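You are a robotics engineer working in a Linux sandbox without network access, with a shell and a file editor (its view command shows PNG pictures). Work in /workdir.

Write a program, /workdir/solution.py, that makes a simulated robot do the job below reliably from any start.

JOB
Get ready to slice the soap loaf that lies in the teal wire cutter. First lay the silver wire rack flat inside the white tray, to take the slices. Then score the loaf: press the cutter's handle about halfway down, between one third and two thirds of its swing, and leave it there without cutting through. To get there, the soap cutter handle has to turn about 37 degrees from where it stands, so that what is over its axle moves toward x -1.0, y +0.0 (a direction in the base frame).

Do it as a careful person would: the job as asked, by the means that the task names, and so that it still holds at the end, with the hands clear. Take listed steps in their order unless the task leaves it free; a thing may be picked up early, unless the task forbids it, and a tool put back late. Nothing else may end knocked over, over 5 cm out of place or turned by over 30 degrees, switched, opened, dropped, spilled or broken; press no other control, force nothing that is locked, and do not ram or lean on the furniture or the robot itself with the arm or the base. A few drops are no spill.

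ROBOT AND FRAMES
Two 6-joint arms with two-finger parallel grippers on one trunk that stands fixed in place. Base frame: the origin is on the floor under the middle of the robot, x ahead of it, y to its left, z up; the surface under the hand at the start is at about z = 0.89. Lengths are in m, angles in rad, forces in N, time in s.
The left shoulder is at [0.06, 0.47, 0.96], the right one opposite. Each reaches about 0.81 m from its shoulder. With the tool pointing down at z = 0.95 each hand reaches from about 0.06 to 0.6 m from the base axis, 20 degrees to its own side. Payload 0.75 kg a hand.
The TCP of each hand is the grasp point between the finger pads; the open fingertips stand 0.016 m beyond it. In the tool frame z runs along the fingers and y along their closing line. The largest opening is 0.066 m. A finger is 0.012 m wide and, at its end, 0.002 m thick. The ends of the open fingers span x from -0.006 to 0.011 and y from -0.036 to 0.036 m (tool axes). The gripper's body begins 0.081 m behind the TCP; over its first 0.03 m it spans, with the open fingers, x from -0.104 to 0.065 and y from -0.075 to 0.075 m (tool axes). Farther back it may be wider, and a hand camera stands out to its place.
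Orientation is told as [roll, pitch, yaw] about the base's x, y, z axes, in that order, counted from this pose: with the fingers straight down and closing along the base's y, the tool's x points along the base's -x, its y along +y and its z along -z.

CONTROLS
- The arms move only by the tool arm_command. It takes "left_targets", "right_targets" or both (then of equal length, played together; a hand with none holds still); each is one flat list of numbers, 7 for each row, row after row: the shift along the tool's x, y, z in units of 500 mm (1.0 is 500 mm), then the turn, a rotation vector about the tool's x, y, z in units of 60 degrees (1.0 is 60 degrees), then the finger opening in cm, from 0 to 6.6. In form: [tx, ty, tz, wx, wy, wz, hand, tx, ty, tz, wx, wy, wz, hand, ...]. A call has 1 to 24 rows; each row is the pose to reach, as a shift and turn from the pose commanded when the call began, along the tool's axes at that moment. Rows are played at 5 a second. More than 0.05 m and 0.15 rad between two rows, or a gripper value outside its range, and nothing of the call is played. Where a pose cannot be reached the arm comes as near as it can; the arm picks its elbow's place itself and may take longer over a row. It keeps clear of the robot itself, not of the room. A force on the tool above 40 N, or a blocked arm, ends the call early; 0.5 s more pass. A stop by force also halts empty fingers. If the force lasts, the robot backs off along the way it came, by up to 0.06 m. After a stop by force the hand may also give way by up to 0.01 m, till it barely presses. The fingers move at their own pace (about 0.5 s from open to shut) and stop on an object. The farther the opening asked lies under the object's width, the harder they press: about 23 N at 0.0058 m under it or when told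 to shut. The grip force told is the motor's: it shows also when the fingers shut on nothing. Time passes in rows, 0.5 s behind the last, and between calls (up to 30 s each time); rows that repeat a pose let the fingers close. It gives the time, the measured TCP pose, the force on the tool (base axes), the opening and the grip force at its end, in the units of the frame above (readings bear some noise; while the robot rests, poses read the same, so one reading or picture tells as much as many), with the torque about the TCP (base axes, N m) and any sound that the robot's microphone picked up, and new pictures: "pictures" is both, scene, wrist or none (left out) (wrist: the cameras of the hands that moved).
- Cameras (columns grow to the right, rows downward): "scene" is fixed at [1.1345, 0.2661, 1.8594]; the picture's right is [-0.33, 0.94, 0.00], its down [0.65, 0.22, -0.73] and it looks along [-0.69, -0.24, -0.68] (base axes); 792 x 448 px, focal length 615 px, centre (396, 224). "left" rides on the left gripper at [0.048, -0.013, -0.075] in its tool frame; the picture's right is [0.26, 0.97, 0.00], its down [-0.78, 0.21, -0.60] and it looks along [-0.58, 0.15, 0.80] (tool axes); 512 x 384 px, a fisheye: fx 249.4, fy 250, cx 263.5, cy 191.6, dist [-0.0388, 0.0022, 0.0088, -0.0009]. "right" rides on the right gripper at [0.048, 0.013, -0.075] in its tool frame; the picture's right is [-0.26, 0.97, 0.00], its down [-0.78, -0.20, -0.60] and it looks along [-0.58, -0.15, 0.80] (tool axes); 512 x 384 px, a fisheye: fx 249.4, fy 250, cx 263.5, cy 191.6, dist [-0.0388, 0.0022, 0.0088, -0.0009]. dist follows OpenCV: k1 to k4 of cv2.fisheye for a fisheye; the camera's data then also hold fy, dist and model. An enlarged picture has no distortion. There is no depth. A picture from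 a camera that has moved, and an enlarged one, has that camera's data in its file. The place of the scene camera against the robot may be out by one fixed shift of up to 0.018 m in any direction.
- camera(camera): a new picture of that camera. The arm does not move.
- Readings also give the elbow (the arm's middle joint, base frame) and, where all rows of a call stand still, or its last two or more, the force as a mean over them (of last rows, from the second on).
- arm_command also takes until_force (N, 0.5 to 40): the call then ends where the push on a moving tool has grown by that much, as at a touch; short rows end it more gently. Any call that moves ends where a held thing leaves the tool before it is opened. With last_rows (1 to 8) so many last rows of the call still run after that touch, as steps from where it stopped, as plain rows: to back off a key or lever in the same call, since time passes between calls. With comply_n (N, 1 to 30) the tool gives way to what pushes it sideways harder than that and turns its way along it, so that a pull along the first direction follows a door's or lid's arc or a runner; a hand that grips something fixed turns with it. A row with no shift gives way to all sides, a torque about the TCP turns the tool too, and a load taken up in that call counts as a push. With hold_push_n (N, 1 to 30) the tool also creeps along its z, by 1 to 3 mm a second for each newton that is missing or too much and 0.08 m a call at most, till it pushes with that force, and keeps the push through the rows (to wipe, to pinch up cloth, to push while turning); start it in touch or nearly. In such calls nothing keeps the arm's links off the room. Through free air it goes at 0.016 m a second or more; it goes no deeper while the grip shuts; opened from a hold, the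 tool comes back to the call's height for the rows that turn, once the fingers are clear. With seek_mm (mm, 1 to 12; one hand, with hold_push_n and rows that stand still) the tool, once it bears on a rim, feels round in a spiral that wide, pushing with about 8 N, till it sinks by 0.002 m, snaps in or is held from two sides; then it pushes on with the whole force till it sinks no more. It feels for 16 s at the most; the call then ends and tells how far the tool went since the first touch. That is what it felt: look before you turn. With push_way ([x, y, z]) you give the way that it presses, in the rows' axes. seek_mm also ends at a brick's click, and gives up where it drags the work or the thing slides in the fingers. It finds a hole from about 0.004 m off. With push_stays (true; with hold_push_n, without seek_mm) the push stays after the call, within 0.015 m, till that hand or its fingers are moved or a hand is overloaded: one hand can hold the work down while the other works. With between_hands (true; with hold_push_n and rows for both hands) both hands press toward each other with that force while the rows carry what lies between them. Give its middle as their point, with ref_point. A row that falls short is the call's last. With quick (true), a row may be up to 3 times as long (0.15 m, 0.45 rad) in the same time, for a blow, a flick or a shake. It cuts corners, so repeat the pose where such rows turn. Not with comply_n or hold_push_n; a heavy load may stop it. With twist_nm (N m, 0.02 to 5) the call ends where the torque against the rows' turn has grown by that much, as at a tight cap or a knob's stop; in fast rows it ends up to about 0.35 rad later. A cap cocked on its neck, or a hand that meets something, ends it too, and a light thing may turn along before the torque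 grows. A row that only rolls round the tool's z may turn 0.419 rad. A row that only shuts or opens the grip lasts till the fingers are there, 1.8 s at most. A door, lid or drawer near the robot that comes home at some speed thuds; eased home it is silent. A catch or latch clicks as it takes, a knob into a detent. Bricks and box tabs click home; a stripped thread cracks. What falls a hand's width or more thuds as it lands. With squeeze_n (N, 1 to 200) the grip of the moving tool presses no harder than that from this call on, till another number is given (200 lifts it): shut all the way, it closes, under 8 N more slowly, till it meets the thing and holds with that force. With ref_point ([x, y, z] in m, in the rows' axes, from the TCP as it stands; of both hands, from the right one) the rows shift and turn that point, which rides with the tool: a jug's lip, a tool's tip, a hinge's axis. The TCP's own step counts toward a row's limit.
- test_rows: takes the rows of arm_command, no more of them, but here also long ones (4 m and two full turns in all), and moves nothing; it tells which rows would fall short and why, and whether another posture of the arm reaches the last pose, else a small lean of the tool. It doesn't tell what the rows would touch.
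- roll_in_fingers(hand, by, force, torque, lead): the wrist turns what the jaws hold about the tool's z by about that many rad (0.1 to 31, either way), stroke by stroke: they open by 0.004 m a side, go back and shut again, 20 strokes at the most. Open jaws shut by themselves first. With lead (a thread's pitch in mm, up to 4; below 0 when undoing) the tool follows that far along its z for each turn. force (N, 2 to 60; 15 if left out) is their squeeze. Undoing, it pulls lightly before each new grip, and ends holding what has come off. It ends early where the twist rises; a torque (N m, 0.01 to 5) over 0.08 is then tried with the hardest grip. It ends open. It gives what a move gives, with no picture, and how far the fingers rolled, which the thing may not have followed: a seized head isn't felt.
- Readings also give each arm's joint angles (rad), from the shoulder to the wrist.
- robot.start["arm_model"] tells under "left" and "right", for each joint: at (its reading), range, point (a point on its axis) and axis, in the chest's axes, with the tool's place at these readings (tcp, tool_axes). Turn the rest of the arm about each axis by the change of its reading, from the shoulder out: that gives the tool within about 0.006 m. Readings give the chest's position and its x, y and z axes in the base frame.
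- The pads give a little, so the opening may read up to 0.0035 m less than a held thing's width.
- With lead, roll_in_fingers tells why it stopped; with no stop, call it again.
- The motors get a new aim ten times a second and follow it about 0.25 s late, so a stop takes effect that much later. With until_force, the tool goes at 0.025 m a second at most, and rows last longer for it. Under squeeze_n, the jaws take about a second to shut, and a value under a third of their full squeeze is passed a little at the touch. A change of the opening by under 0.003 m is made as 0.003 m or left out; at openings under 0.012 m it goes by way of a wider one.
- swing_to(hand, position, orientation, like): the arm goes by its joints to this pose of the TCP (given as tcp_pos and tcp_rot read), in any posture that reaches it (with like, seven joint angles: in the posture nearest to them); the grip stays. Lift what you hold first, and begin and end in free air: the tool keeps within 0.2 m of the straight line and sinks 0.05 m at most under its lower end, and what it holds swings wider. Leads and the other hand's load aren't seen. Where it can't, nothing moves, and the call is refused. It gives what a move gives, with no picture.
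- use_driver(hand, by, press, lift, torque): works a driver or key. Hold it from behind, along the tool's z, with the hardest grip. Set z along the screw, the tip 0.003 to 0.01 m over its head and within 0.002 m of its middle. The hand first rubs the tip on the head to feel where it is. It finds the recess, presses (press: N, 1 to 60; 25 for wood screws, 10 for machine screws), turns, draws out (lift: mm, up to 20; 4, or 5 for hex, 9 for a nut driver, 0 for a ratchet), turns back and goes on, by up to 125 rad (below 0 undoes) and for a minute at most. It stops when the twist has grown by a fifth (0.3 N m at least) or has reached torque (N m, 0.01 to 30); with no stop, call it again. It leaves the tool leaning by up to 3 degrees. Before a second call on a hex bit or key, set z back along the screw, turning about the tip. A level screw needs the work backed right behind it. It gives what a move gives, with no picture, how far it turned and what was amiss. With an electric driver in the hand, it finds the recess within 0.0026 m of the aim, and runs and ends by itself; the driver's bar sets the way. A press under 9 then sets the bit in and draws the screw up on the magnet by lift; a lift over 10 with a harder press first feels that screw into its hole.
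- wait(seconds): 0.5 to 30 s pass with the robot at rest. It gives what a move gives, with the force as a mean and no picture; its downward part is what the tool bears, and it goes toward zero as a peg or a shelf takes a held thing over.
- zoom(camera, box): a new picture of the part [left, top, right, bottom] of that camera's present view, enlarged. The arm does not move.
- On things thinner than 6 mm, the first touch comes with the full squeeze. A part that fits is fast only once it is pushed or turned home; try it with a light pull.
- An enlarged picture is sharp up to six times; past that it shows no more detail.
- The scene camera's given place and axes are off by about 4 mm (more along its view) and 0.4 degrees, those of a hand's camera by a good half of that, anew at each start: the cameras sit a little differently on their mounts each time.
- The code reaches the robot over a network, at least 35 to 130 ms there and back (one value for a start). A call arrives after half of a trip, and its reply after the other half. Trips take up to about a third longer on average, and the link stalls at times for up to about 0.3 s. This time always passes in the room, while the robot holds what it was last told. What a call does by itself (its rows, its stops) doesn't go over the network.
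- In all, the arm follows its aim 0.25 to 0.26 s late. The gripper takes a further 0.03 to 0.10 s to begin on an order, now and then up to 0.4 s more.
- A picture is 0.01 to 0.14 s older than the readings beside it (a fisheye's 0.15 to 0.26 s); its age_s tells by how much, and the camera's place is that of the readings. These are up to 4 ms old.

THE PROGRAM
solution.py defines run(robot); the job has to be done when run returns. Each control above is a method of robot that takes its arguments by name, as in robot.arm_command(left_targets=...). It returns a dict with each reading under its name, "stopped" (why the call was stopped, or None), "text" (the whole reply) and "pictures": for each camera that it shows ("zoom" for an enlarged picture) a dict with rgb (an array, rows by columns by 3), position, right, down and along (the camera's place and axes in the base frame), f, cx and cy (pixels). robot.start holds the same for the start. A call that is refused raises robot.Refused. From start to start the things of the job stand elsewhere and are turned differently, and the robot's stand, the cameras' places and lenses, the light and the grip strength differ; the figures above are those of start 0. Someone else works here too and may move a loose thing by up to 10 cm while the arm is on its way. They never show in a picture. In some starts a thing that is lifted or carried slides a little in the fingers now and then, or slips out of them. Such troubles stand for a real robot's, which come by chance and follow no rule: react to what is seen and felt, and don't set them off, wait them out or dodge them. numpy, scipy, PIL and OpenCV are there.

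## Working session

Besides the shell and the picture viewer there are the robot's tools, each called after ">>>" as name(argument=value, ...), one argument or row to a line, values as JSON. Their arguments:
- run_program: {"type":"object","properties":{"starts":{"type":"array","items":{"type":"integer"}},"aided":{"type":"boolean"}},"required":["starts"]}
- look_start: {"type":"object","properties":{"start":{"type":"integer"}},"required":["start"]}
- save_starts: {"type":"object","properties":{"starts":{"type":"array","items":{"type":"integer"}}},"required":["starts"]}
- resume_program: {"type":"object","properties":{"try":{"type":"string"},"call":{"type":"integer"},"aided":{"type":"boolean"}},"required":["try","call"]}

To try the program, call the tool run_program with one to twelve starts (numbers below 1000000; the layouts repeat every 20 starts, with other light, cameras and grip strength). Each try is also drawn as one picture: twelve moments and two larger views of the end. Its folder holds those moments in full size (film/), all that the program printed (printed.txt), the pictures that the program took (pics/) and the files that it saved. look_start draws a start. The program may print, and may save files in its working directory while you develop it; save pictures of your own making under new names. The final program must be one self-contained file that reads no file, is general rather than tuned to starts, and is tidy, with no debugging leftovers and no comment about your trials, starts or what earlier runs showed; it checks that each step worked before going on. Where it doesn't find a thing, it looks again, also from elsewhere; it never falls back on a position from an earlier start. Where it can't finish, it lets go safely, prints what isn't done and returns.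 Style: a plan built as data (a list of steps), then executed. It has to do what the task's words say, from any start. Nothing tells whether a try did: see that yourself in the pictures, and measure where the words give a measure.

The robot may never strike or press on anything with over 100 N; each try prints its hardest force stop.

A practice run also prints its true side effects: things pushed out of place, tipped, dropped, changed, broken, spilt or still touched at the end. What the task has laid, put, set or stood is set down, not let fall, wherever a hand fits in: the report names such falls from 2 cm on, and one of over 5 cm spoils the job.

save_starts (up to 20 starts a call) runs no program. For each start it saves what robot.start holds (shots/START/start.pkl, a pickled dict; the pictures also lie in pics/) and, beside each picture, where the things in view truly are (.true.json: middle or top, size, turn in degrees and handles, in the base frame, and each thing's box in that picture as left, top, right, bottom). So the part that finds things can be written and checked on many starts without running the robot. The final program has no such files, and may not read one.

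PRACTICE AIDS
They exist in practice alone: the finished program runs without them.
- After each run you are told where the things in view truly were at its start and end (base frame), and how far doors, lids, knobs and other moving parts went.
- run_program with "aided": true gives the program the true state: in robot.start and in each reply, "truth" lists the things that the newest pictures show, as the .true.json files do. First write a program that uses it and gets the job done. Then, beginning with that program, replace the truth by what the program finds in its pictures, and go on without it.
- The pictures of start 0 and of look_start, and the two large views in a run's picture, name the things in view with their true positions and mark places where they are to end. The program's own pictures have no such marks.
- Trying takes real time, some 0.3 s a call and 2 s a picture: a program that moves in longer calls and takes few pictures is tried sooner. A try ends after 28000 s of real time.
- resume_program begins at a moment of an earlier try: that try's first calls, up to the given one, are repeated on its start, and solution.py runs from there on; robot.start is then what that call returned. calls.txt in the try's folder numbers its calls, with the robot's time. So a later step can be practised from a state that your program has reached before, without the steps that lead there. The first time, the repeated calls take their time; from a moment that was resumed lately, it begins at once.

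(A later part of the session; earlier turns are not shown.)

View /workdir/m0.png

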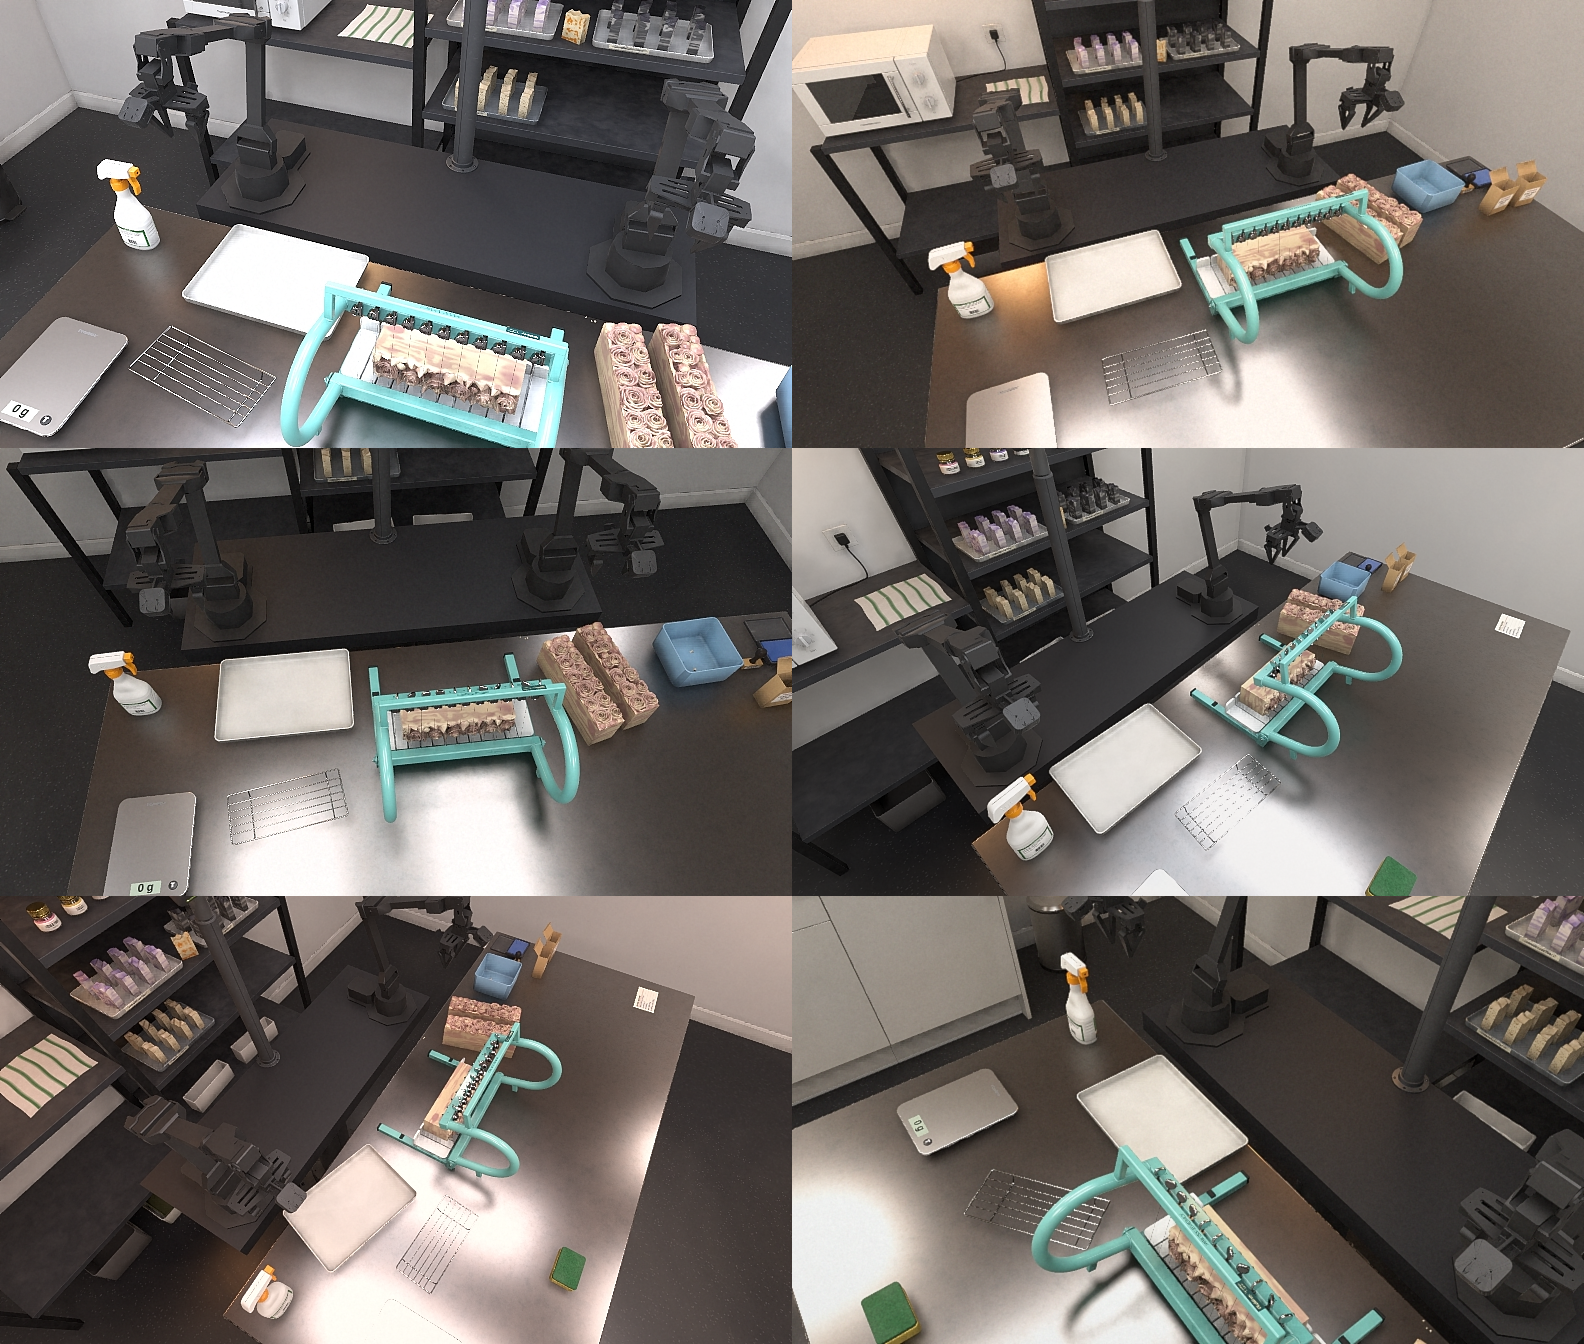

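View /workdir/m1.png

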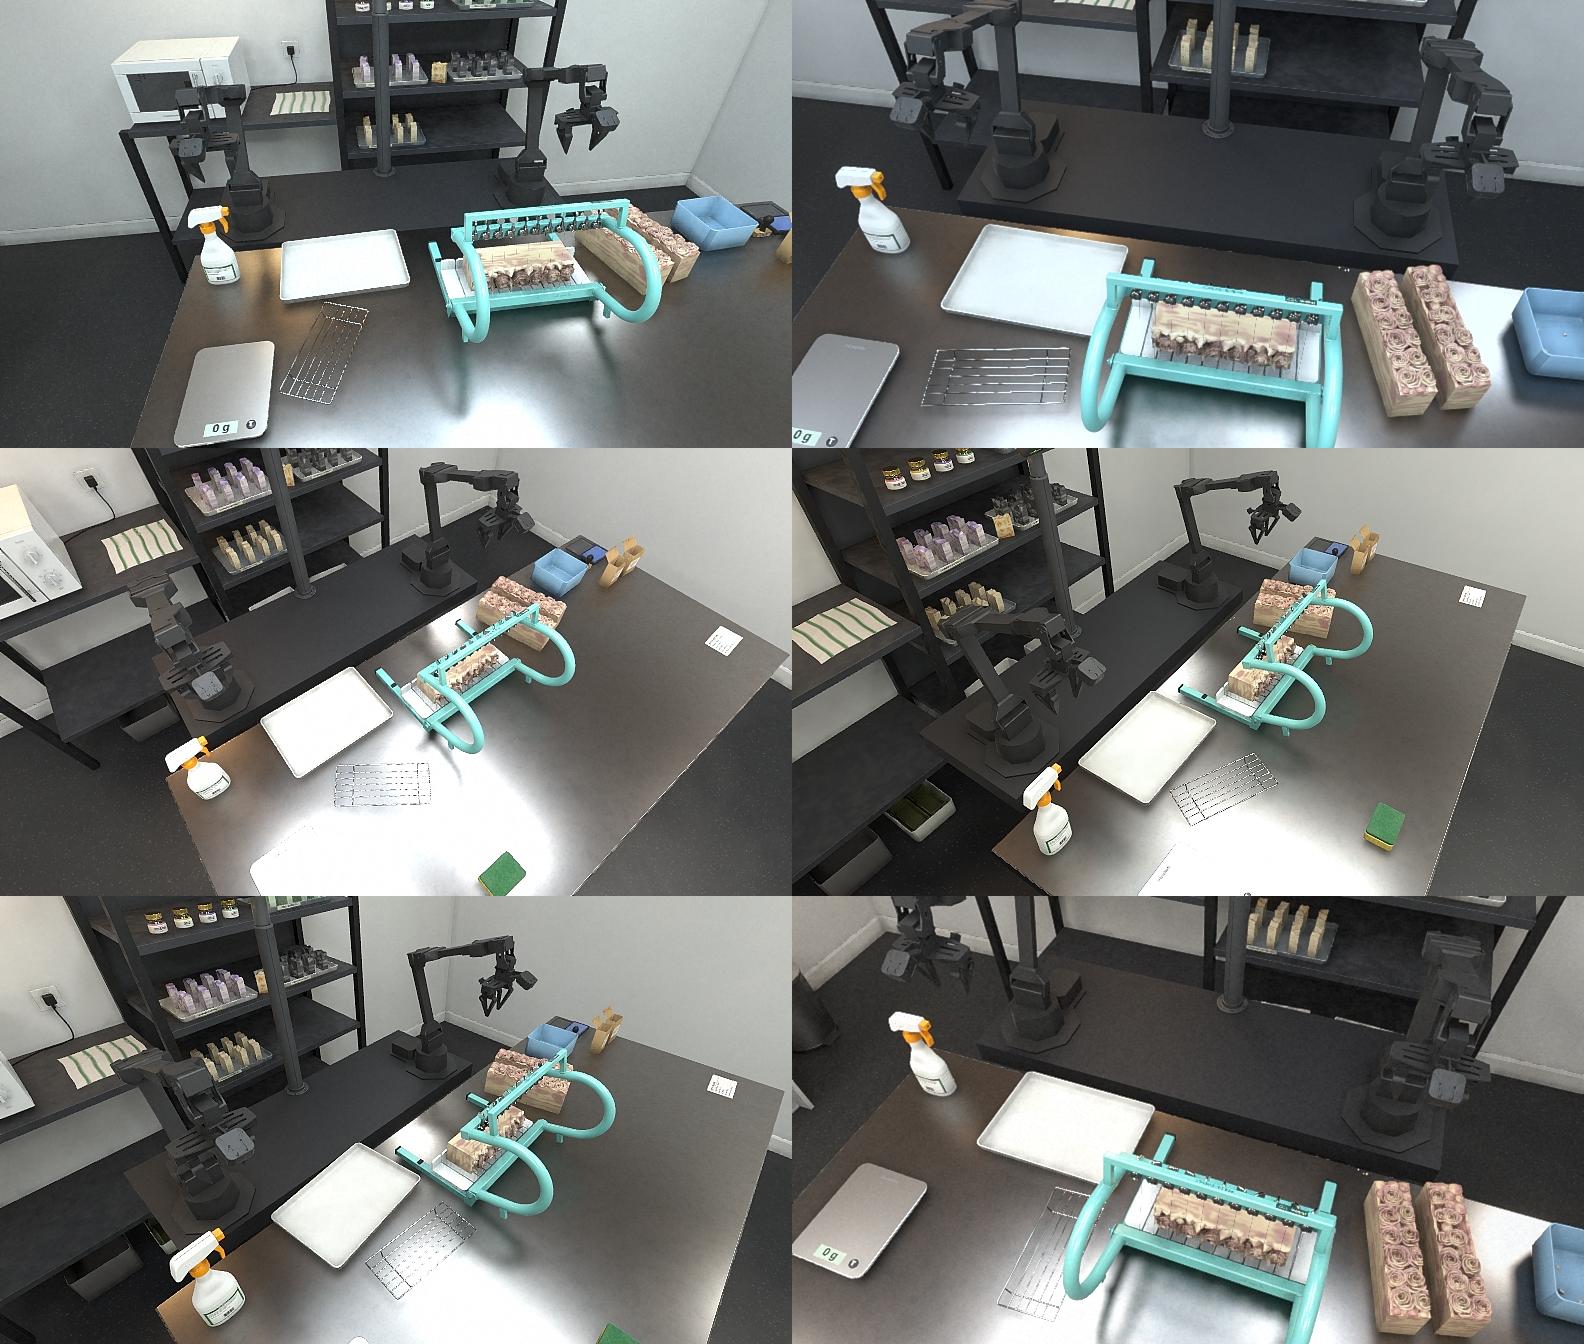

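View /workdir/m2.png

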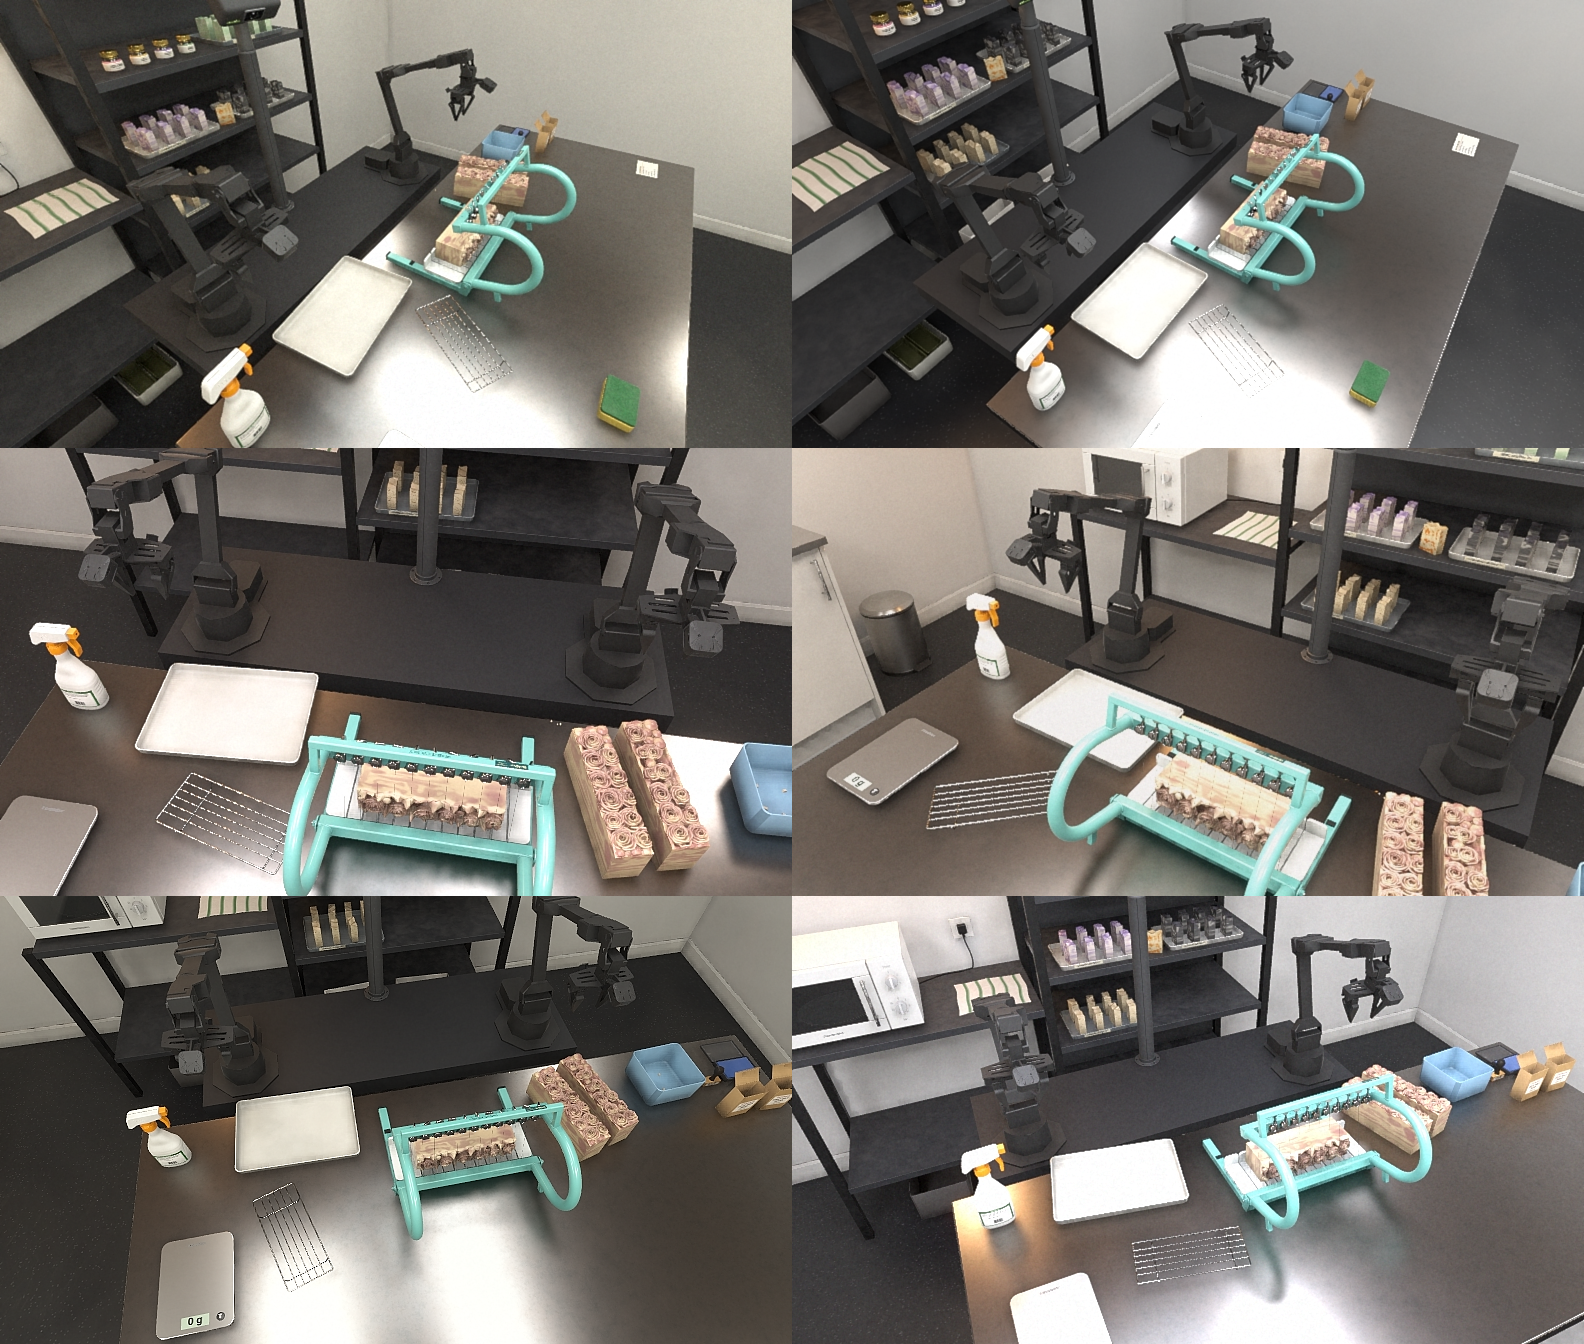

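```bash
cd /workdir; cat > dump2.py <<'E'
import json,pickle
def truth(s):
    seen={}
    for c in ['scene','left','right']:
        for t in json.load(open(f'shots/{s}/pics/000_{c}.true.json'))['things']:
            t.pop('box',None)
            seen[t['name']]=t
    return seen
if __name__=='__main__':
  names=set()
  for s in range(20):
    T=truth(s); names|=set(T)
    r=T['wire drying rack']; t=T['white drying tray']; h=T['soap cutter handle']
    print(s,'rack',r['centre'][:2],r['yaw'],'tray',t['top'][:2],t['yaw'],'piv',h['pivot'],h['axis'],h['now'],'bottle',T.get('alcohol spray bottle',{}).get('centre'))
  print(names)
E
python3 dump2.py
```

```text
0 rack [0.649, -0.273] -99.0 tray [0.39, -0.25] 90.0 piv [0.6, 0.15, 0.931] [0.0, 1.0, 0.0] 74.0 bottle [0.38, -0.59, 1.002]
1 rack [0.697, -0.253] -92.0 tray [0.39, -0.3] 90.0 piv [0.6, 0.1, 0.931] [0.0, 1.0, 0.0] 74.0 bottle [0.38, -0.64, 1.002]
2 rack [0.676, -0.294] -82.0 tray [0.39, -0.3] 90.0 piv [0.6, 0.1, 0.931] [0.0, 1.0, 0.0] 74.0 bottle [0.38, -0.64, 1.002]
3 rack [0.635, -0.175] 84.0 tray [0.376, -0.272] -94.0 piv [0.6, 0.2, 0.931] [0.0, 1.0, 0.0] 74.0 bottle [0.38, -0.54, 1.002]
4 rack [0.669, -0.308] 84.0 tray [0.4, -0.337] -108.0 piv [0.6, 0.1, 0.931] [0.0, 1.0, 0.0] 74.0 bottle [0.38, -0.64, 1.002]
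5 rack [0.706, -0.147] -53.0 tray [0.39, -0.2] 90.0 piv [0.6, 0.2, 0.931] [0.0, 1.0, 0.0] 74.0 bottle [0.38, -0.54, 1.002]
6 rack [0.661, -0.229] -23.0 tray [0.383, -0.183] 92.0 piv [0.6, 0.25, 0.931] [0.0, 1.0, 0.0] 74.0 bottle [0.38, -0.49, 1.002]
7 rack [0.652, -0.292] 101.0 tray [0.422, -0.295] 88.0 piv [0.6, 0.1, 0.931] [0.0, 1.0, 0.0] 74.0 bottle [0.38, -0.64, 1.002]
8 rack [0.654, -0.24] -126.0 tray [0.39, -0.25] 90.0 piv [0.6, 0.15, 0.931] [0.0, 1.0, 0.0] 74.0 bottle [0.38, -0.59, 1.002]
9 rack [0.634, -0.316] -118.0 tray [0.39, -0.3] 90.0 piv [0.6, 0.1, 0.931] [0.0, 1.0, 0.0] 74.0 bottle [0.38, -0.64, 1.002]
10 rack [0.592, -0.219] -96.0 tray [0.363, -0.239] 96.0 piv [0.6, 0.15, 0.931] [0.0, 1.0, 0.0] 74.0 bottle [0.38, -0.59, 1.002]
11 rack [0.663, -0.086] -176.0 tray [0.39, -0.2] 90.0 piv [0.6, 0.2, 0.931] [0.0, 1.0, 0.0] 74.0 bottle [0.38, -0.54, 1.002]
12 rack [0.652, -0.235] 150.0 tray [0.359, -0.305] -85.0 piv [0.6, 0.1, 0.931] [0.0, 1.0, 0.0] 74.0 bottle [0.38, -0.64, 1.002]
13 rack [0.684, -0.299] -22.0 tray [0.39, -0.3] 90.0 piv [0.6, 0.1, 0.931] [0.0, 1.0, 0.0] 74.0 bottle [0.38, -0.64, 1.002]
14 rack [0.61, -0.25] -104.0 tray [0.369, -0.334] -87.0 piv [0.6, 0.1, 0.931] [0.0, 1.0, 0.0] 74.0 bottle [0.38, -0.64, 1.002]
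15 rack [0.7, -0.302] -48.0 tray [0.39, -0.3] 90.0 piv [0.6, 0.1, 0.931] [0.0, 1.0, 0.0] 74.0 bottle [0.38, -0.64, 1.002]
16 rack [0.659, -0.358] -163.0 tray [0.355, -0.321] 88.0 piv [0.6, 0.1, 0.931] [0.0, 1.0, 0.0] 74.0 bottle [0.38, -0.64, 1.002]
17 rack [0.676, -0.22] -103.0 tray [0.378, -0.295] 79.0 piv [0.6, 0.15, 0.931] [0.0, 1.0, 0.0] 74.0 bottle [0.38, -0.59, 1.002]
18 rack [0.672, -0.217] -151.0 tray [0.371, -0.223] -98.0 piv [0.6, 0.2, 0.931] [0.0, 1.0, 0.0] 74.0 bottle [0.38, -0.54, 1.002]
19 rack [0.668, -0.293] -76.0 tray [0.39, -0.3] 90.0 piv [0.6, 0.1, 0.931] [0.0, 1.0, 0.0] 74.0 bottle [0.38, -0.64, 1.002]
{'eighth wire peg', 'soap cutter handle', 'scrap tub', 'wire soap cutter', 'seventh wire peg', 'sixth wire peg', 'soap loaf', 'alcohol spray bottle trigger', 'tenth wire peg', 'drying tray', 'fourth wire peg', 'alcohol spray bottle', 'third wire peg', 'fifth wire peg', 'white drying tray', 'eleventh wire peg', 'wire drying rack', 'ninth wire peg'}
```

```bash
cd /workdir; cat > lib.py <<'E'
import numpy as np, pickle
from scipy.spatial.transform import Rotation as Rot
R0=np.diag([-1.,1,-1])
def rot(r,p,y): return Rot.from_euler('xyz',[r,p,y]).as_matrix()@R0
def rpy(R): return Rot.from_matrix(R@R0).as_euler('xyz')
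N=[0]
def keep(name,obj):
    N[0]+=1
    pickle.dump(obj,open(f'{N[0]:02d}_{name}.pkl','wb'))
class Arm:
    def __init__(s,robot,hand):
        s.robot=robot; s.hand=hand; s.last=robot.start
        s.p=s.pos.copy(); s.R=s.ori.copy(); s.g=s.last[hand+'_grip_width']
    @property
    def pos(s): return np.array(s.last[s.hand+'_tcp_pos'])
    @property
    def ori(s): return rot(*s.last[s.hand+'_tcp_rot'])
    def rows(s,poses):
        out=[]
        for p,R,g in poses:
            out+=list(s.R.T@(p-s.p)/0.5)+list(Rot.from_matrix(s.R.T@R).as_rotvec()/(np.pi/3))+[g*100]
        return [float(v) for v in out]
    def play(s,poses,**kw):
        for i in range(0,len(poses),24):
            ch=poses[i:i+24]
            s.last=s.robot.arm_command(**{s.hand+'_targets':s.rows(ch)},**kw)
            s.p,s.R,s.g=ch[-1]
            if s.last['stopped']:
                print('STOP',s.last['stopped']); s.p=s.pos.copy(); s.R=s.ori.copy(); break
        s.show()
        return s.last
    def show(s):
        h=s.hand;l=s.last
        print(f"t={l['time_s']} {h} cmd",s.p.round(4),rpy(s.R).round(3),'err',((s.pos-s.p)*1000).round(1),np.degrees(Rot.from_matrix(s.ori@s.R.T).as_rotvec()).round(1),'F',l[h+'_contact_force'],'w',l[h+'_grip_width'],l[h+'_finger_force'],'q',l[h+'_joint angles'])
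    def move(s,p=None,R=None,g=None,step=0.03,turn=0.12,hold=0,**kw):
        p=s.p if p is None else np.array(p,float); R=s.R if R is None else R; g=s.g if g is None else g
        w=Rot.from_matrix(R@s.R.T).as_rotvec()
        n=int(max(1,np.ceil(np.linalg.norm(p-s.p)/step),np.ceil(np.linalg.norm(w)/turn)))
        ps=[(s.p+(p-s.p)*k/n,Rot.from_rotvec(w*k/n).as_matrix()@s.R,g) for k in range(1,n+1)]
        return s.play(ps+[ps[-1]]*hold,**kw)
def T(st,name):
    for t in st['truth'] if isinstance(st['truth'],list) else st['truth']['things']:
        if t['name']==name: return t
E
cat > solution.py <<'E'
import sys; sys.path.insert(0,'/workdir')
from lib import *
def run(robot):
    print(type(robot.start['truth']))
    r=Arm(robot,'right'); l=Arm(robot,'left')
    keep('z',robot.zoom(camera='scene',box=[120,310,290,440]))
    keep('z',robot.zoom(camera='scene',box=[270,270,590,448]))
    r.move([0.40,-0.35,1.16],rot(0,0,0))
    print(r.last['text'])
    r.move([0.55,-0.273,1.10],rot(0,0,0),hold=2); keep('r',robot.camera(camera='right'))
    r.move([0.649,-0.273,1.0],rot(0,0,np.radians(81)),hold=2); keep('r',robot.camera(camera='right'))
    keep('s',robot.camera(camera='scene'))
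    keep('z',robot.zoom(camera='scene',box=[80,200,340,440]))
    r.move([0.649,-0.273,0.95],hold=2); keep('r',robot.camera(camera='right'))
    keep('z',robot.zoom(camera='right',box=[130,60,400,300]))
    r.move(g=0,hold=5); keep('r',robot.camera(camera='right'))
    r.move(g=0.04,hold=5); keep('r',robot.camera(camera='right'))
    l.move([0.35,0.3,1.28],rot(0,0,0),hold=2); keep('l',robot.camera(camera='left'))
    l.move([0.45,0.15,1.28],rot(0,0,0),hold=2); keep('l',robot.camera(camera='left'))
    for pitch in (0,-0.3,-0.6):
        print(robot.test_rows(left_targets=l.rows([(np.array([0.6,0.1,1.25]),rot(0,pitch,0),0.06),(np.array([0.6,0.1,1.185]),rot(0,pitch,0),0.06)]))['text'])
E
```

```text
(no output)
```

>>> run_program(
  starts=[0],
  aided=true,
)

```text
start 0: the program ran to its end; ended at 14 s after 23 calls; force stops 0; side effects: none; picture: runs/002_start0/film.png
truly, at the start (base frame, m): wire drying rack middle [0.649, -0.273, 0.901], turned -99.0 degrees; white drying tray top [0.39, -0.25, 0.894], turned 90.0 degrees; soap cutter handle middle [0.636, 0.15, 1.049], turned to 74.0 degrees (shut 0.0, open 74.0); alcohol spray bottle trigger middle [0.38, -0.559, 1.07], turned to -0.0 degrees (shut 0.0, open 20.0); alcohol spray bottle middle [0.38, -0.59, 1.002], turned -90.0 degrees; soap loaf middle [0.442, 0.554, 0.939], turned -166.0 degrees; soap loaf middle [0.471, 0.461, 0.939], turned -166.0 degrees; drying tray middle [0.39, -0.25, 0.901], turned 90.0 degrees; scrap tub middle [0.4, 0.79, 0.93], turned 93.0 degrees; soap loaf middle [0.519, 0.153, 0.954], turned 90.0 degrees
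truly, at the end (base frame, m): wire drying rack middle [0.649, -0.273, 0.901], turned -99.0 degrees; white drying tray top [0.39, -0.25, 0.894], turned 90.0 degrees; soap cutter handle middle [0.636, 0.15, 1.049], turned to 74.0 degrees (shut 0.0, open 74.0); drying tray middle [0.39, -0.25, 0.901], turned 90.0 degrees; eleventh wire peg middle [0.559, 0.298, 1.138], turned to -0.0 degrees (shut 0.0, open 360.0); tenth wire peg middle [0.559, 0.27, 1.138], turned to -0.0 degrees (shut 0.0, open 360.0); ninth wire peg middle [0.559, 0.241, 1.138], turned to 0.0 degrees (shut 0.0, open 360.0); eighth wire peg middle [0.559, 0.213, 1.138], turned to -0.0 degrees (shut 0.0, open 360.0); alcohol spray bottle trigger middle [0.38, -0.559, 1.07], turned to -0.0 degrees (shut 0.0, open 20.0); kitchen scale middle [0.73, -0.53, 0.899], turned 90.0 degrees; alcohol spray bottle middle [0.38, -0.59, 1.002], turned -90.0 degrees; fourth wire peg middle [0.559, 0.098, 1.138], turned to -0.0 degrees (shut 0.0, open 360.0); soap loaf middle [0.471, 0.461, 0.939], turned -166.0 degrees; kitchen scale tare button middle [0.816, -0.475, 0.909], slid to -0.0 (shut 0.0, open 0.002); third wire peg middle [0.559, 0.07, 1.138], turned to -0.0 degrees (shut 0.0, open 360.0); soap loaf middle [0.442, 0.554, 0.939], turned -166.0 degrees
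truly, parts that move: soap cutter handle turns from 0 (shut) to 74 (open) degrees: 74 at the start, 74 to 74 on the way, 74 at the end; alcohol spray bottle trigger turns from 0 (shut) to 20 (open) degrees: -0 at the start, -0 to -0 on the way, -0 at the end; eleventh wire peg turns from 0 (shut) to 360 (open) degrees: -0 at the start, -0 to -0 on the way, -0 at the end; ninth wire peg turns from 0 (shut) to 360 (open) degrees: 0 at the start, 0 to 0 on the way, 0 at the end; eighth wire peg turns from 0 (shut) to 360 (open) degrees: -0 at the start, -0 to -0 on the way, -0 at the end; sixth wire peg turns from 0 (shut) to 360 (open) degrees: 0 at the start, 0 to 0 on the way, 0 at the end; fifth wire peg turns from 0 (shut) to 360 (open) degrees: 0 at the start, 0 to 0 on the way, 0 at the end; first wire peg turns from 0 (shut) to 360 (open) degrees: 0 at the start, 0 to 0 on the way, 0 at the end
<class 'list'>
t=1.9 right cmd [ 0.4  -0.35  1.16] [0. 0. 0.] err [-2.3 -1.4 -0.5] [-0.3  0.1  0.2] F [-15.4, -5.8, -14.3] w 0.066 0.0 q [0.34, 0.059, 0.0, 1.161, -0.003, 1.927, 0.335]
time_s: 1.9
left_tcp_pos: [0.3002, 0.47, 1.1578]
left_tcp_rot: [-0.004, 0.007, 0.0]
left_contact_force: [0.3, -1.4, 0.9]
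left_moment: [0.09, -0.04, 0.05]
left_grip_width: 0.066
left_finger_force: 0.0
left_joint angles: [-0.003, -0.337, 0.0, 1.587, 0.003, 1.901, -0.002]
left_elbow: [0.0171, 0.47, 1.2629]
right_tcp_pos: [0.3977, -0.3514, 1.1595]
right_tcp_rot: [-0.005, 0.002, 0.004]
right_contact_force: [-15.4, -5.8, -14.3]
right_moment: [0.17, -0.23, 0.08]
right_grip_width: 0.066
right_finger_force: 0.0
right_joint angles: [0.34, 0.059, 0.0, 1.161, -0.003, 1.927, 0.335]
right_elbow: [0.1329, -0.444, 1.2561]
right joints allow a turn about the tool's z of: [2.618, -3.316]
chest position: [-0.0, -0.0001, 0.96]
chest axes: [[1.0, 0.0, 0.0], [0.0, 1.0, 0.0], [0.0, 0.0, 1.0]]
t=3.5 right cmd [ 0.55  -0.273  1.1  ] [0. 0. 0.] err [-15.7 -10.7  13. ] [ 1.5 -4.6  0.3] F [-13.0, -5.3, -25.1] w 0.066 0.1 q [0.375, 0.724, 0.0, 0.255, -0.005, 2.077, 0.368]
t=4.5 right cmd [ 0.649 -0.273  1.   ] [0.    0.    1.414] err [-113.9  -11.8   85.3] [ -0.4  -0.2 -74.5] F [4.3, 3.0, -8.6] w 0.066 0.1 q [0.374, 0.81, 0.0, 0.194, -0.007, 2.145, 0.257]
t=6.1 right cmd [ 0.649 -0.273  0.95 ] [0.    0.    1.414] err [-119.7  -14.9   84.6] [ -2.1   0.8 -74.5] F [32.2, 12.7, 11.3] w 0.066 0.1 q [0.374, 0.59, 0.0, 0.787, -0.007, 1.801, 0.257]
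t=8.4 right cmd [ 0.649 -0.273  0.95 ] [0.    0.    1.414] err [-120.4  -15.1   85.2] [ -2.1   0.7 -74.5] F [12.2, 5.7, 0.3] w 0.0 17.5 q [0.374, 0.585, 0.0, 0.792, -0.007, 1.799, 0.257]
t=10.8 right cmd [ 0.649 -0.273  0.95 ] [0.    0.    1.414] err [-120.5  -15.1   84.9] [ -1.9   0.6 -74.4] F [28.4, 10.3, 9.1] w 0.0401 0.1 q [0.374, 0.581, 0.0, 0.801, -0.007, 1.792, 0.257]
t=12.6 left cmd [0.35 0.3  1.28] [ 0.  0. -0.] err [-18.6  56.5 -43.4] [ 0.  -0.3  0.1] F [-12.4, 6.5, -17.9] w 0.066 0.1 q [0.398, -0.033, 0.0, 0.983, -0.002, 2.189, 0.398]
t=13.4 left cmd [0.45 0.15 1.28] [0. 0. 0.] err [-109.1  192.7  -44.2] [ 0.  -0.3  0.1] F [-13.3, 7.1, -19.2] w 0.066 0.0 q [0.428, 0.019, 0.0, 0.922, -0.003, 2.197, 0.428]
left hand would fall short: row 1, 2 (row 1: joint 5 at its end (1 is at the shoulder); short by 0.131 m and 0.0 rad; another posture of the arm reaches the last pose)
every row is in reach
every row is in reach
```

```bash
cd /workdir; ls runs/002_start0 runs/002_start0/pics; cat runs/002_start0/calls.txt | cut -c1-200 | head -12; cat > mos.py <<'E'
import sys
from PIL import Image
# mos.py out cols cellwidth files...
out,cols,w=sys.argv[1],int(sys.argv[2]),int(sys.argv[3])
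ims=[Image.open(f).convert('RGB') for f in sys.argv[4:]]
ims=[i.resize((w,int(i.height*w/i.width)),Image.LANCZOS) for i in ims]
h=max(i.height for i in ims); rows=(len(ims)+cols-1)//cols
W=Image.new('RGB',(w*cols,h*rows))
for k,i in enumerate(ims): W.paste(i,((k%cols)*w,(k//cols)*h))
W.save(out)
E
```

```text
runs/002_start0:
01_z.pkl
02_z.pkl
03_r.pkl
04_r.pkl
05_s.pkl
06_z.pkl
07_r.pkl
08_z.pkl
09_r.pkl
10_r.pkl
11_l.pkl
12_l.pkl
calls.txt
film
film.png
pics
printed.txt
solution.py

runs/002_start0/pics:
000_left.json
000_left.png
000_right.json
000_right.png
000_scene.json
000_scene.png
001_zoom.json
001_zoom.png
002_zoom.json
002_zoom.png
005_right.json
005_right.png
007_right.json
007_right.png
008_scene.json
008_scene.png
009_zoom.json
009_zoom.png
011_right.json
011_right.png
012_zoom.json
012_zoom.png
014_right.json
014_right.png
017_right.json
017_right.png
019_left.json
019_left.png
021_left.json
021_left.png
1 0.1 s zoom
2 0.1 s zoom
3 1.9 s arm_command
4 3.5 s arm_command
5 3.5 s camera
6 4.5 s arm_command
7 4.5 s camera
8 4.6 s camera
9 4.7 s zoom
10 6.1 s arm_command
11 6.2 s camera
12 6.2 s zoom
```

```bash
cd /workdir; P=runs/002_start0/pics; python3 mos.py a.png 2 760 $P/001_zoom.png $P/002_zoom.png $P/009_zoom.png $P/011_right.png;  python3 mos.py b.png 3 512 $P/007_right.png $P/014_right.png $P/021_left.png; cat $P/001_zoom.json $P/012_zoom.json; python3 -c "
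from PIL import Image
for f in ['001_zoom','002_zoom','012_zoom']: print(Image.open('$P/'+f+'.png').size)"
```

```text
{"position": [1.1345, 0.2661, 1.8594], "right": [-0.3286, 0.9445, 0.0], "down": [0.6456, 0.2247, -0.7299], "along": [-0.6893, -0.2399, -0.6836], "f": 2120.9, "cx": 1054.2, "cy": -296.4, "age_s": 0.048}{"position": [0.4826, -0.2787, 1.1105], "right": [0.1424, 0.9895, -0.0238], "down": [0.8124, -0.1032, 0.5739], "along": [0.5654, -0.1011, -0.8186], "f": 367.6, "cx": 252.0, "cy": 282.3, "age_s": 0.181}(792, 448)
(792, 448)
(512, 512)
```

View /workdir/a.png

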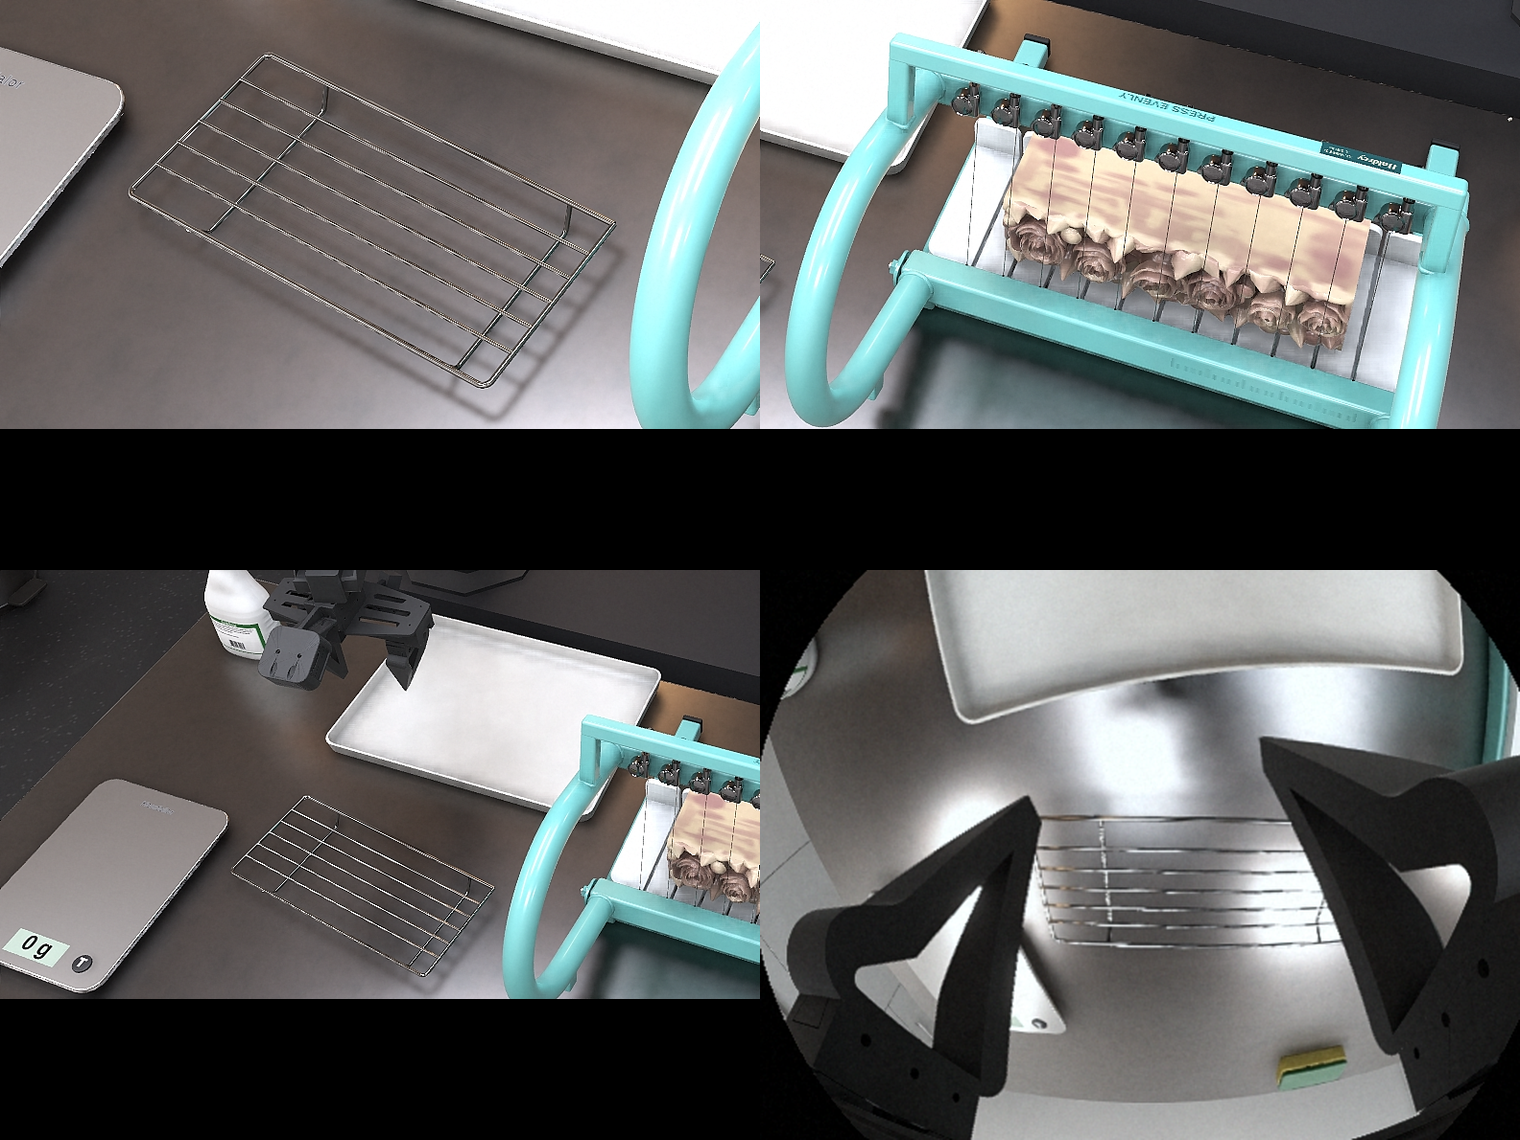

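View /workdir/b.png

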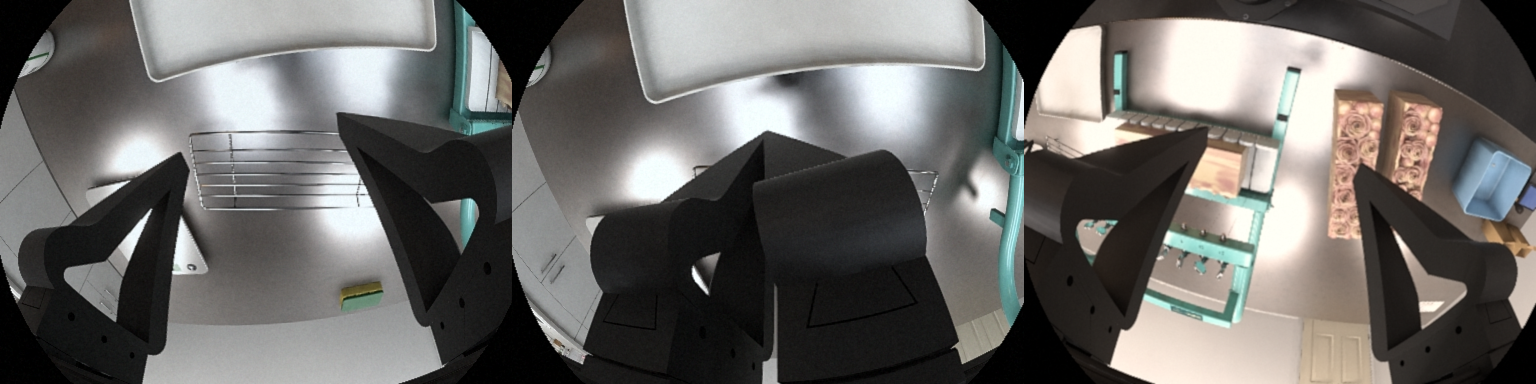

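```bash
cd /workdir; cat >> lib.py <<'E'
L1,L2,L3=0.306,0.300,0.1998
def ik(hand,p,R):
    """q1,q2,q4,q(roll),q5,q6 geometric"""
    sh=np.array([0.06,0.47 if hand=='left' else -0.47,0.96])
    w=p-L3*R[:,2]-sh; d=np.linalg.norm(w)
    if d>L1+L2: return d,None
    az=np.arctan2(w[1],w[0]); el=np.arcsin(w[2]/d)
    a1=np.arccos((L1*L1+d*d-L2*L2)/(2*L1*d)); a2=np.arccos((L2*L2+d*d-L1*L1)/(2*L2*d))
    e=el-a2
    f=np.array([np.cos(e)*np.cos(az),np.cos(e)*np.sin(az),np.sin(e)]); s=np.array([-np.sin(az),np.cos(az),0]); dn=np.cross(s,f)
    z=R[:,2]; q5=np.arccos(f@z); q4=np.arctan2(z@s,z@dn)
    ax=np.cross(f,z); ax/=np.linalg.norm(ax)
    q6=np.arctan2(np.cross(ax,R[:,1])@z,ax@R[:,1])
    return d,np.array([az,np.radians(78.8)-(el+a1),a1+a2+0.196,q4,q5,q6])
def axes(z,y):
    z=np.array(z,float); z/=np.linalg.norm(z); y=np.array(y,float); y-=z*(y@z); y/=np.linalg.norm(y)
    return np.column_stack([np.cross(y,z),y,z])
E
python3 -c "
from lib import *
print(ik('right',np.array([0.3977, -0.3514, 1.1595]),rot(-0.005, 0.002, 0.004)))
for y0 in (0.1,0.25):
 for dy in (0,0.06,0.12):
  for a in (40,50,60):
   for b in (0,15,30):
    a_,b_=np.radians([a,b])
    z=np.array([np.sin(a_)*np.cos(b_),-np.sin(b_),-np.cos(a_)*np.cos(b_)])
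    R=axes(z,[np.cos(a_),0,np.sin(a_)])
    p=np.array([0.6,y0+dy,1.185])
    print(y0,dy,a,b,'%.3f %.3f'%(ik('left',p,R)[0],ik('left',p-0.05*z,R)[0]),end=' | ')
   print()
"
```

```text
(np.float64(0.5367039298906597), array([ 0.34000974,  0.05857355,  1.16185996, -0.00433007,  1.925216  ,
        0.33450918]))
0.1 0 40 0 0.670 0.674 | 0.1 0 40 15 0.643 0.640 | 0.1 0 40 30 0.620 0.611 | 
0.1 0 50 0 0.642 0.638 | 0.1 0 50 15 0.614 0.603 | 0.1 0 50 30 0.593 0.577 | 
0.1 0 60 0 0.614 0.603 | 0.1 0 60 15 0.586 0.568 | 0.1 0 60 30 0.568 0.544 | 
0.1 0.06 40 0 0.639 0.643 | 0.1 0.06 40 15 0.615 0.613 | 0.1 0.06 40 30 0.597 0.590 | 
0.1 0.06 50 0 0.609 0.605 | 0.1 0.06 50 15 0.585 0.575 | 0.1 0.06 50 30 0.569 0.554 | 
0.1 0.06 60 0 0.580 0.569 | 0.1 0.06 60 15 0.556 0.538 | 0.1 0.06 60 30 0.542 0.519 | 
0.1 0.12 40 0 0.612 0.616 | 0.1 0.12 40 15 0.593 0.592 | 0.1 0.12 40 30 0.578 0.574 | 
0.1 0.12 50 0 0.581 0.577 | 0.1 0.12 50 15 0.561 0.552 | 0.1 0.12 50 30 0.549 0.537 | 
0.1 0.12 60 0 0.550 0.538 | 0.1 0.12 60 15 0.531 0.513 | 0.1 0.12 60 30 0.521 0.501 | 
0.25 0 40 0 0.601 0.605 | 0.25 0 40 15 0.583 0.583 | 0.25 0 40 30 0.571 0.568 | 
0.25 0 50 0 0.568 0.564 | 0.25 0 50 15 0.551 0.543 | 0.25 0 50 30 0.542 0.531 | 
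0.25 0 60 0 0.537 0.525 | 0.25 0 60 15 0.520 0.503 | 0.25 0 60 30 0.514 0.494 | 
0.25 0.06 40 0 0.581 0.586 | 0.25 0.06 40 15 0.569 0.570 | 0.25 0.06 40 30 0.562 0.561 | 
0.25 0.06 50 0 0.548 0.544 | 0.25 0.06 50 15 0.536 0.529 | 0.25 0.06 50 30 0.532 0.523 | 
0.25 0.06 60 0 0.516 0.503 | 0.25 0.06 60 15 0.504 0.488 | 0.25 0.06 60 30 0.503 0.486 | 
0.25 0.12 40 0 0.568 0.572 | 0.25 0.12 40 15 0.561 0.563 | 0.25 0.12 40 30 0.558 0.560 | 
0.25 0.12 50 0 0.534 0.529 | 0.25 0.12 50 15 0.527 0.521 | 0.25 0.12 50 30 0.528 0.523 | 
0.25 0.12 60 0 0.500 0.487 | 0.25 0.12 60 15 0.495 0.480 | 0.25 0.12 60 30 0.499 0.486 | 
```

```bash
cd /workdir; cat > solution.py <<'E'
import sys; sys.path.insert(0,'/workdir')
from lib import *
def run(robot):
    l=Arm(robot,'left')
    h=T(robot.start,'soap cutter handle'); piv=np.array(h['pivot']); H=np.array(h['handles'][0])+[0,0.06,0]
    a_,b_=np.radians([50,25])
    z=np.array([np.sin(a_)*np.cos(b_),-np.sin(b_),-np.cos(a_)*np.cos(b_)])
    R=axes(z,[np.cos(a_),0,np.sin(a_)])
    def shot(n):
        s=robot.camera(camera='scene'); keep('s'+n,s); print('handle',T(s,'soap cutter handle')); keep('l'+n,robot.camera(camera='left'))
    l.move(H-0.12*z,R,hold=2); shot('pre')
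    l.move(H-0.05*z,R,hold=2); shot('pre2')
    l.move(H,R,g=0.05,step=0.015,hold=2); shot('at')
    l.move(g=0,hold=4); shot('grip')
    piv[1]=H[1]
    for k in range(1,7):
        p=piv+Rot.from_rotvec([0,-np.radians(6.5*k),0]).apply(H-piv)
        l.move(p,step=0.01,hold=1); 
        s=robot.camera(camera='scene'); print('handle',T(s,'soap cutter handle')['now'],T(s,'soap cutter handle')['handles'])
        if l.last['stopped']: print(l.last['text']); break
    shot('end')
    l.move(g=0.05,hold=4)
    l.move(l.p-0.08*z,hold=1); shot('off')
    l.move([0.3,0.47,1.16],rot(0,0,0)); shot('away')
E
```

```text
(no output)
```

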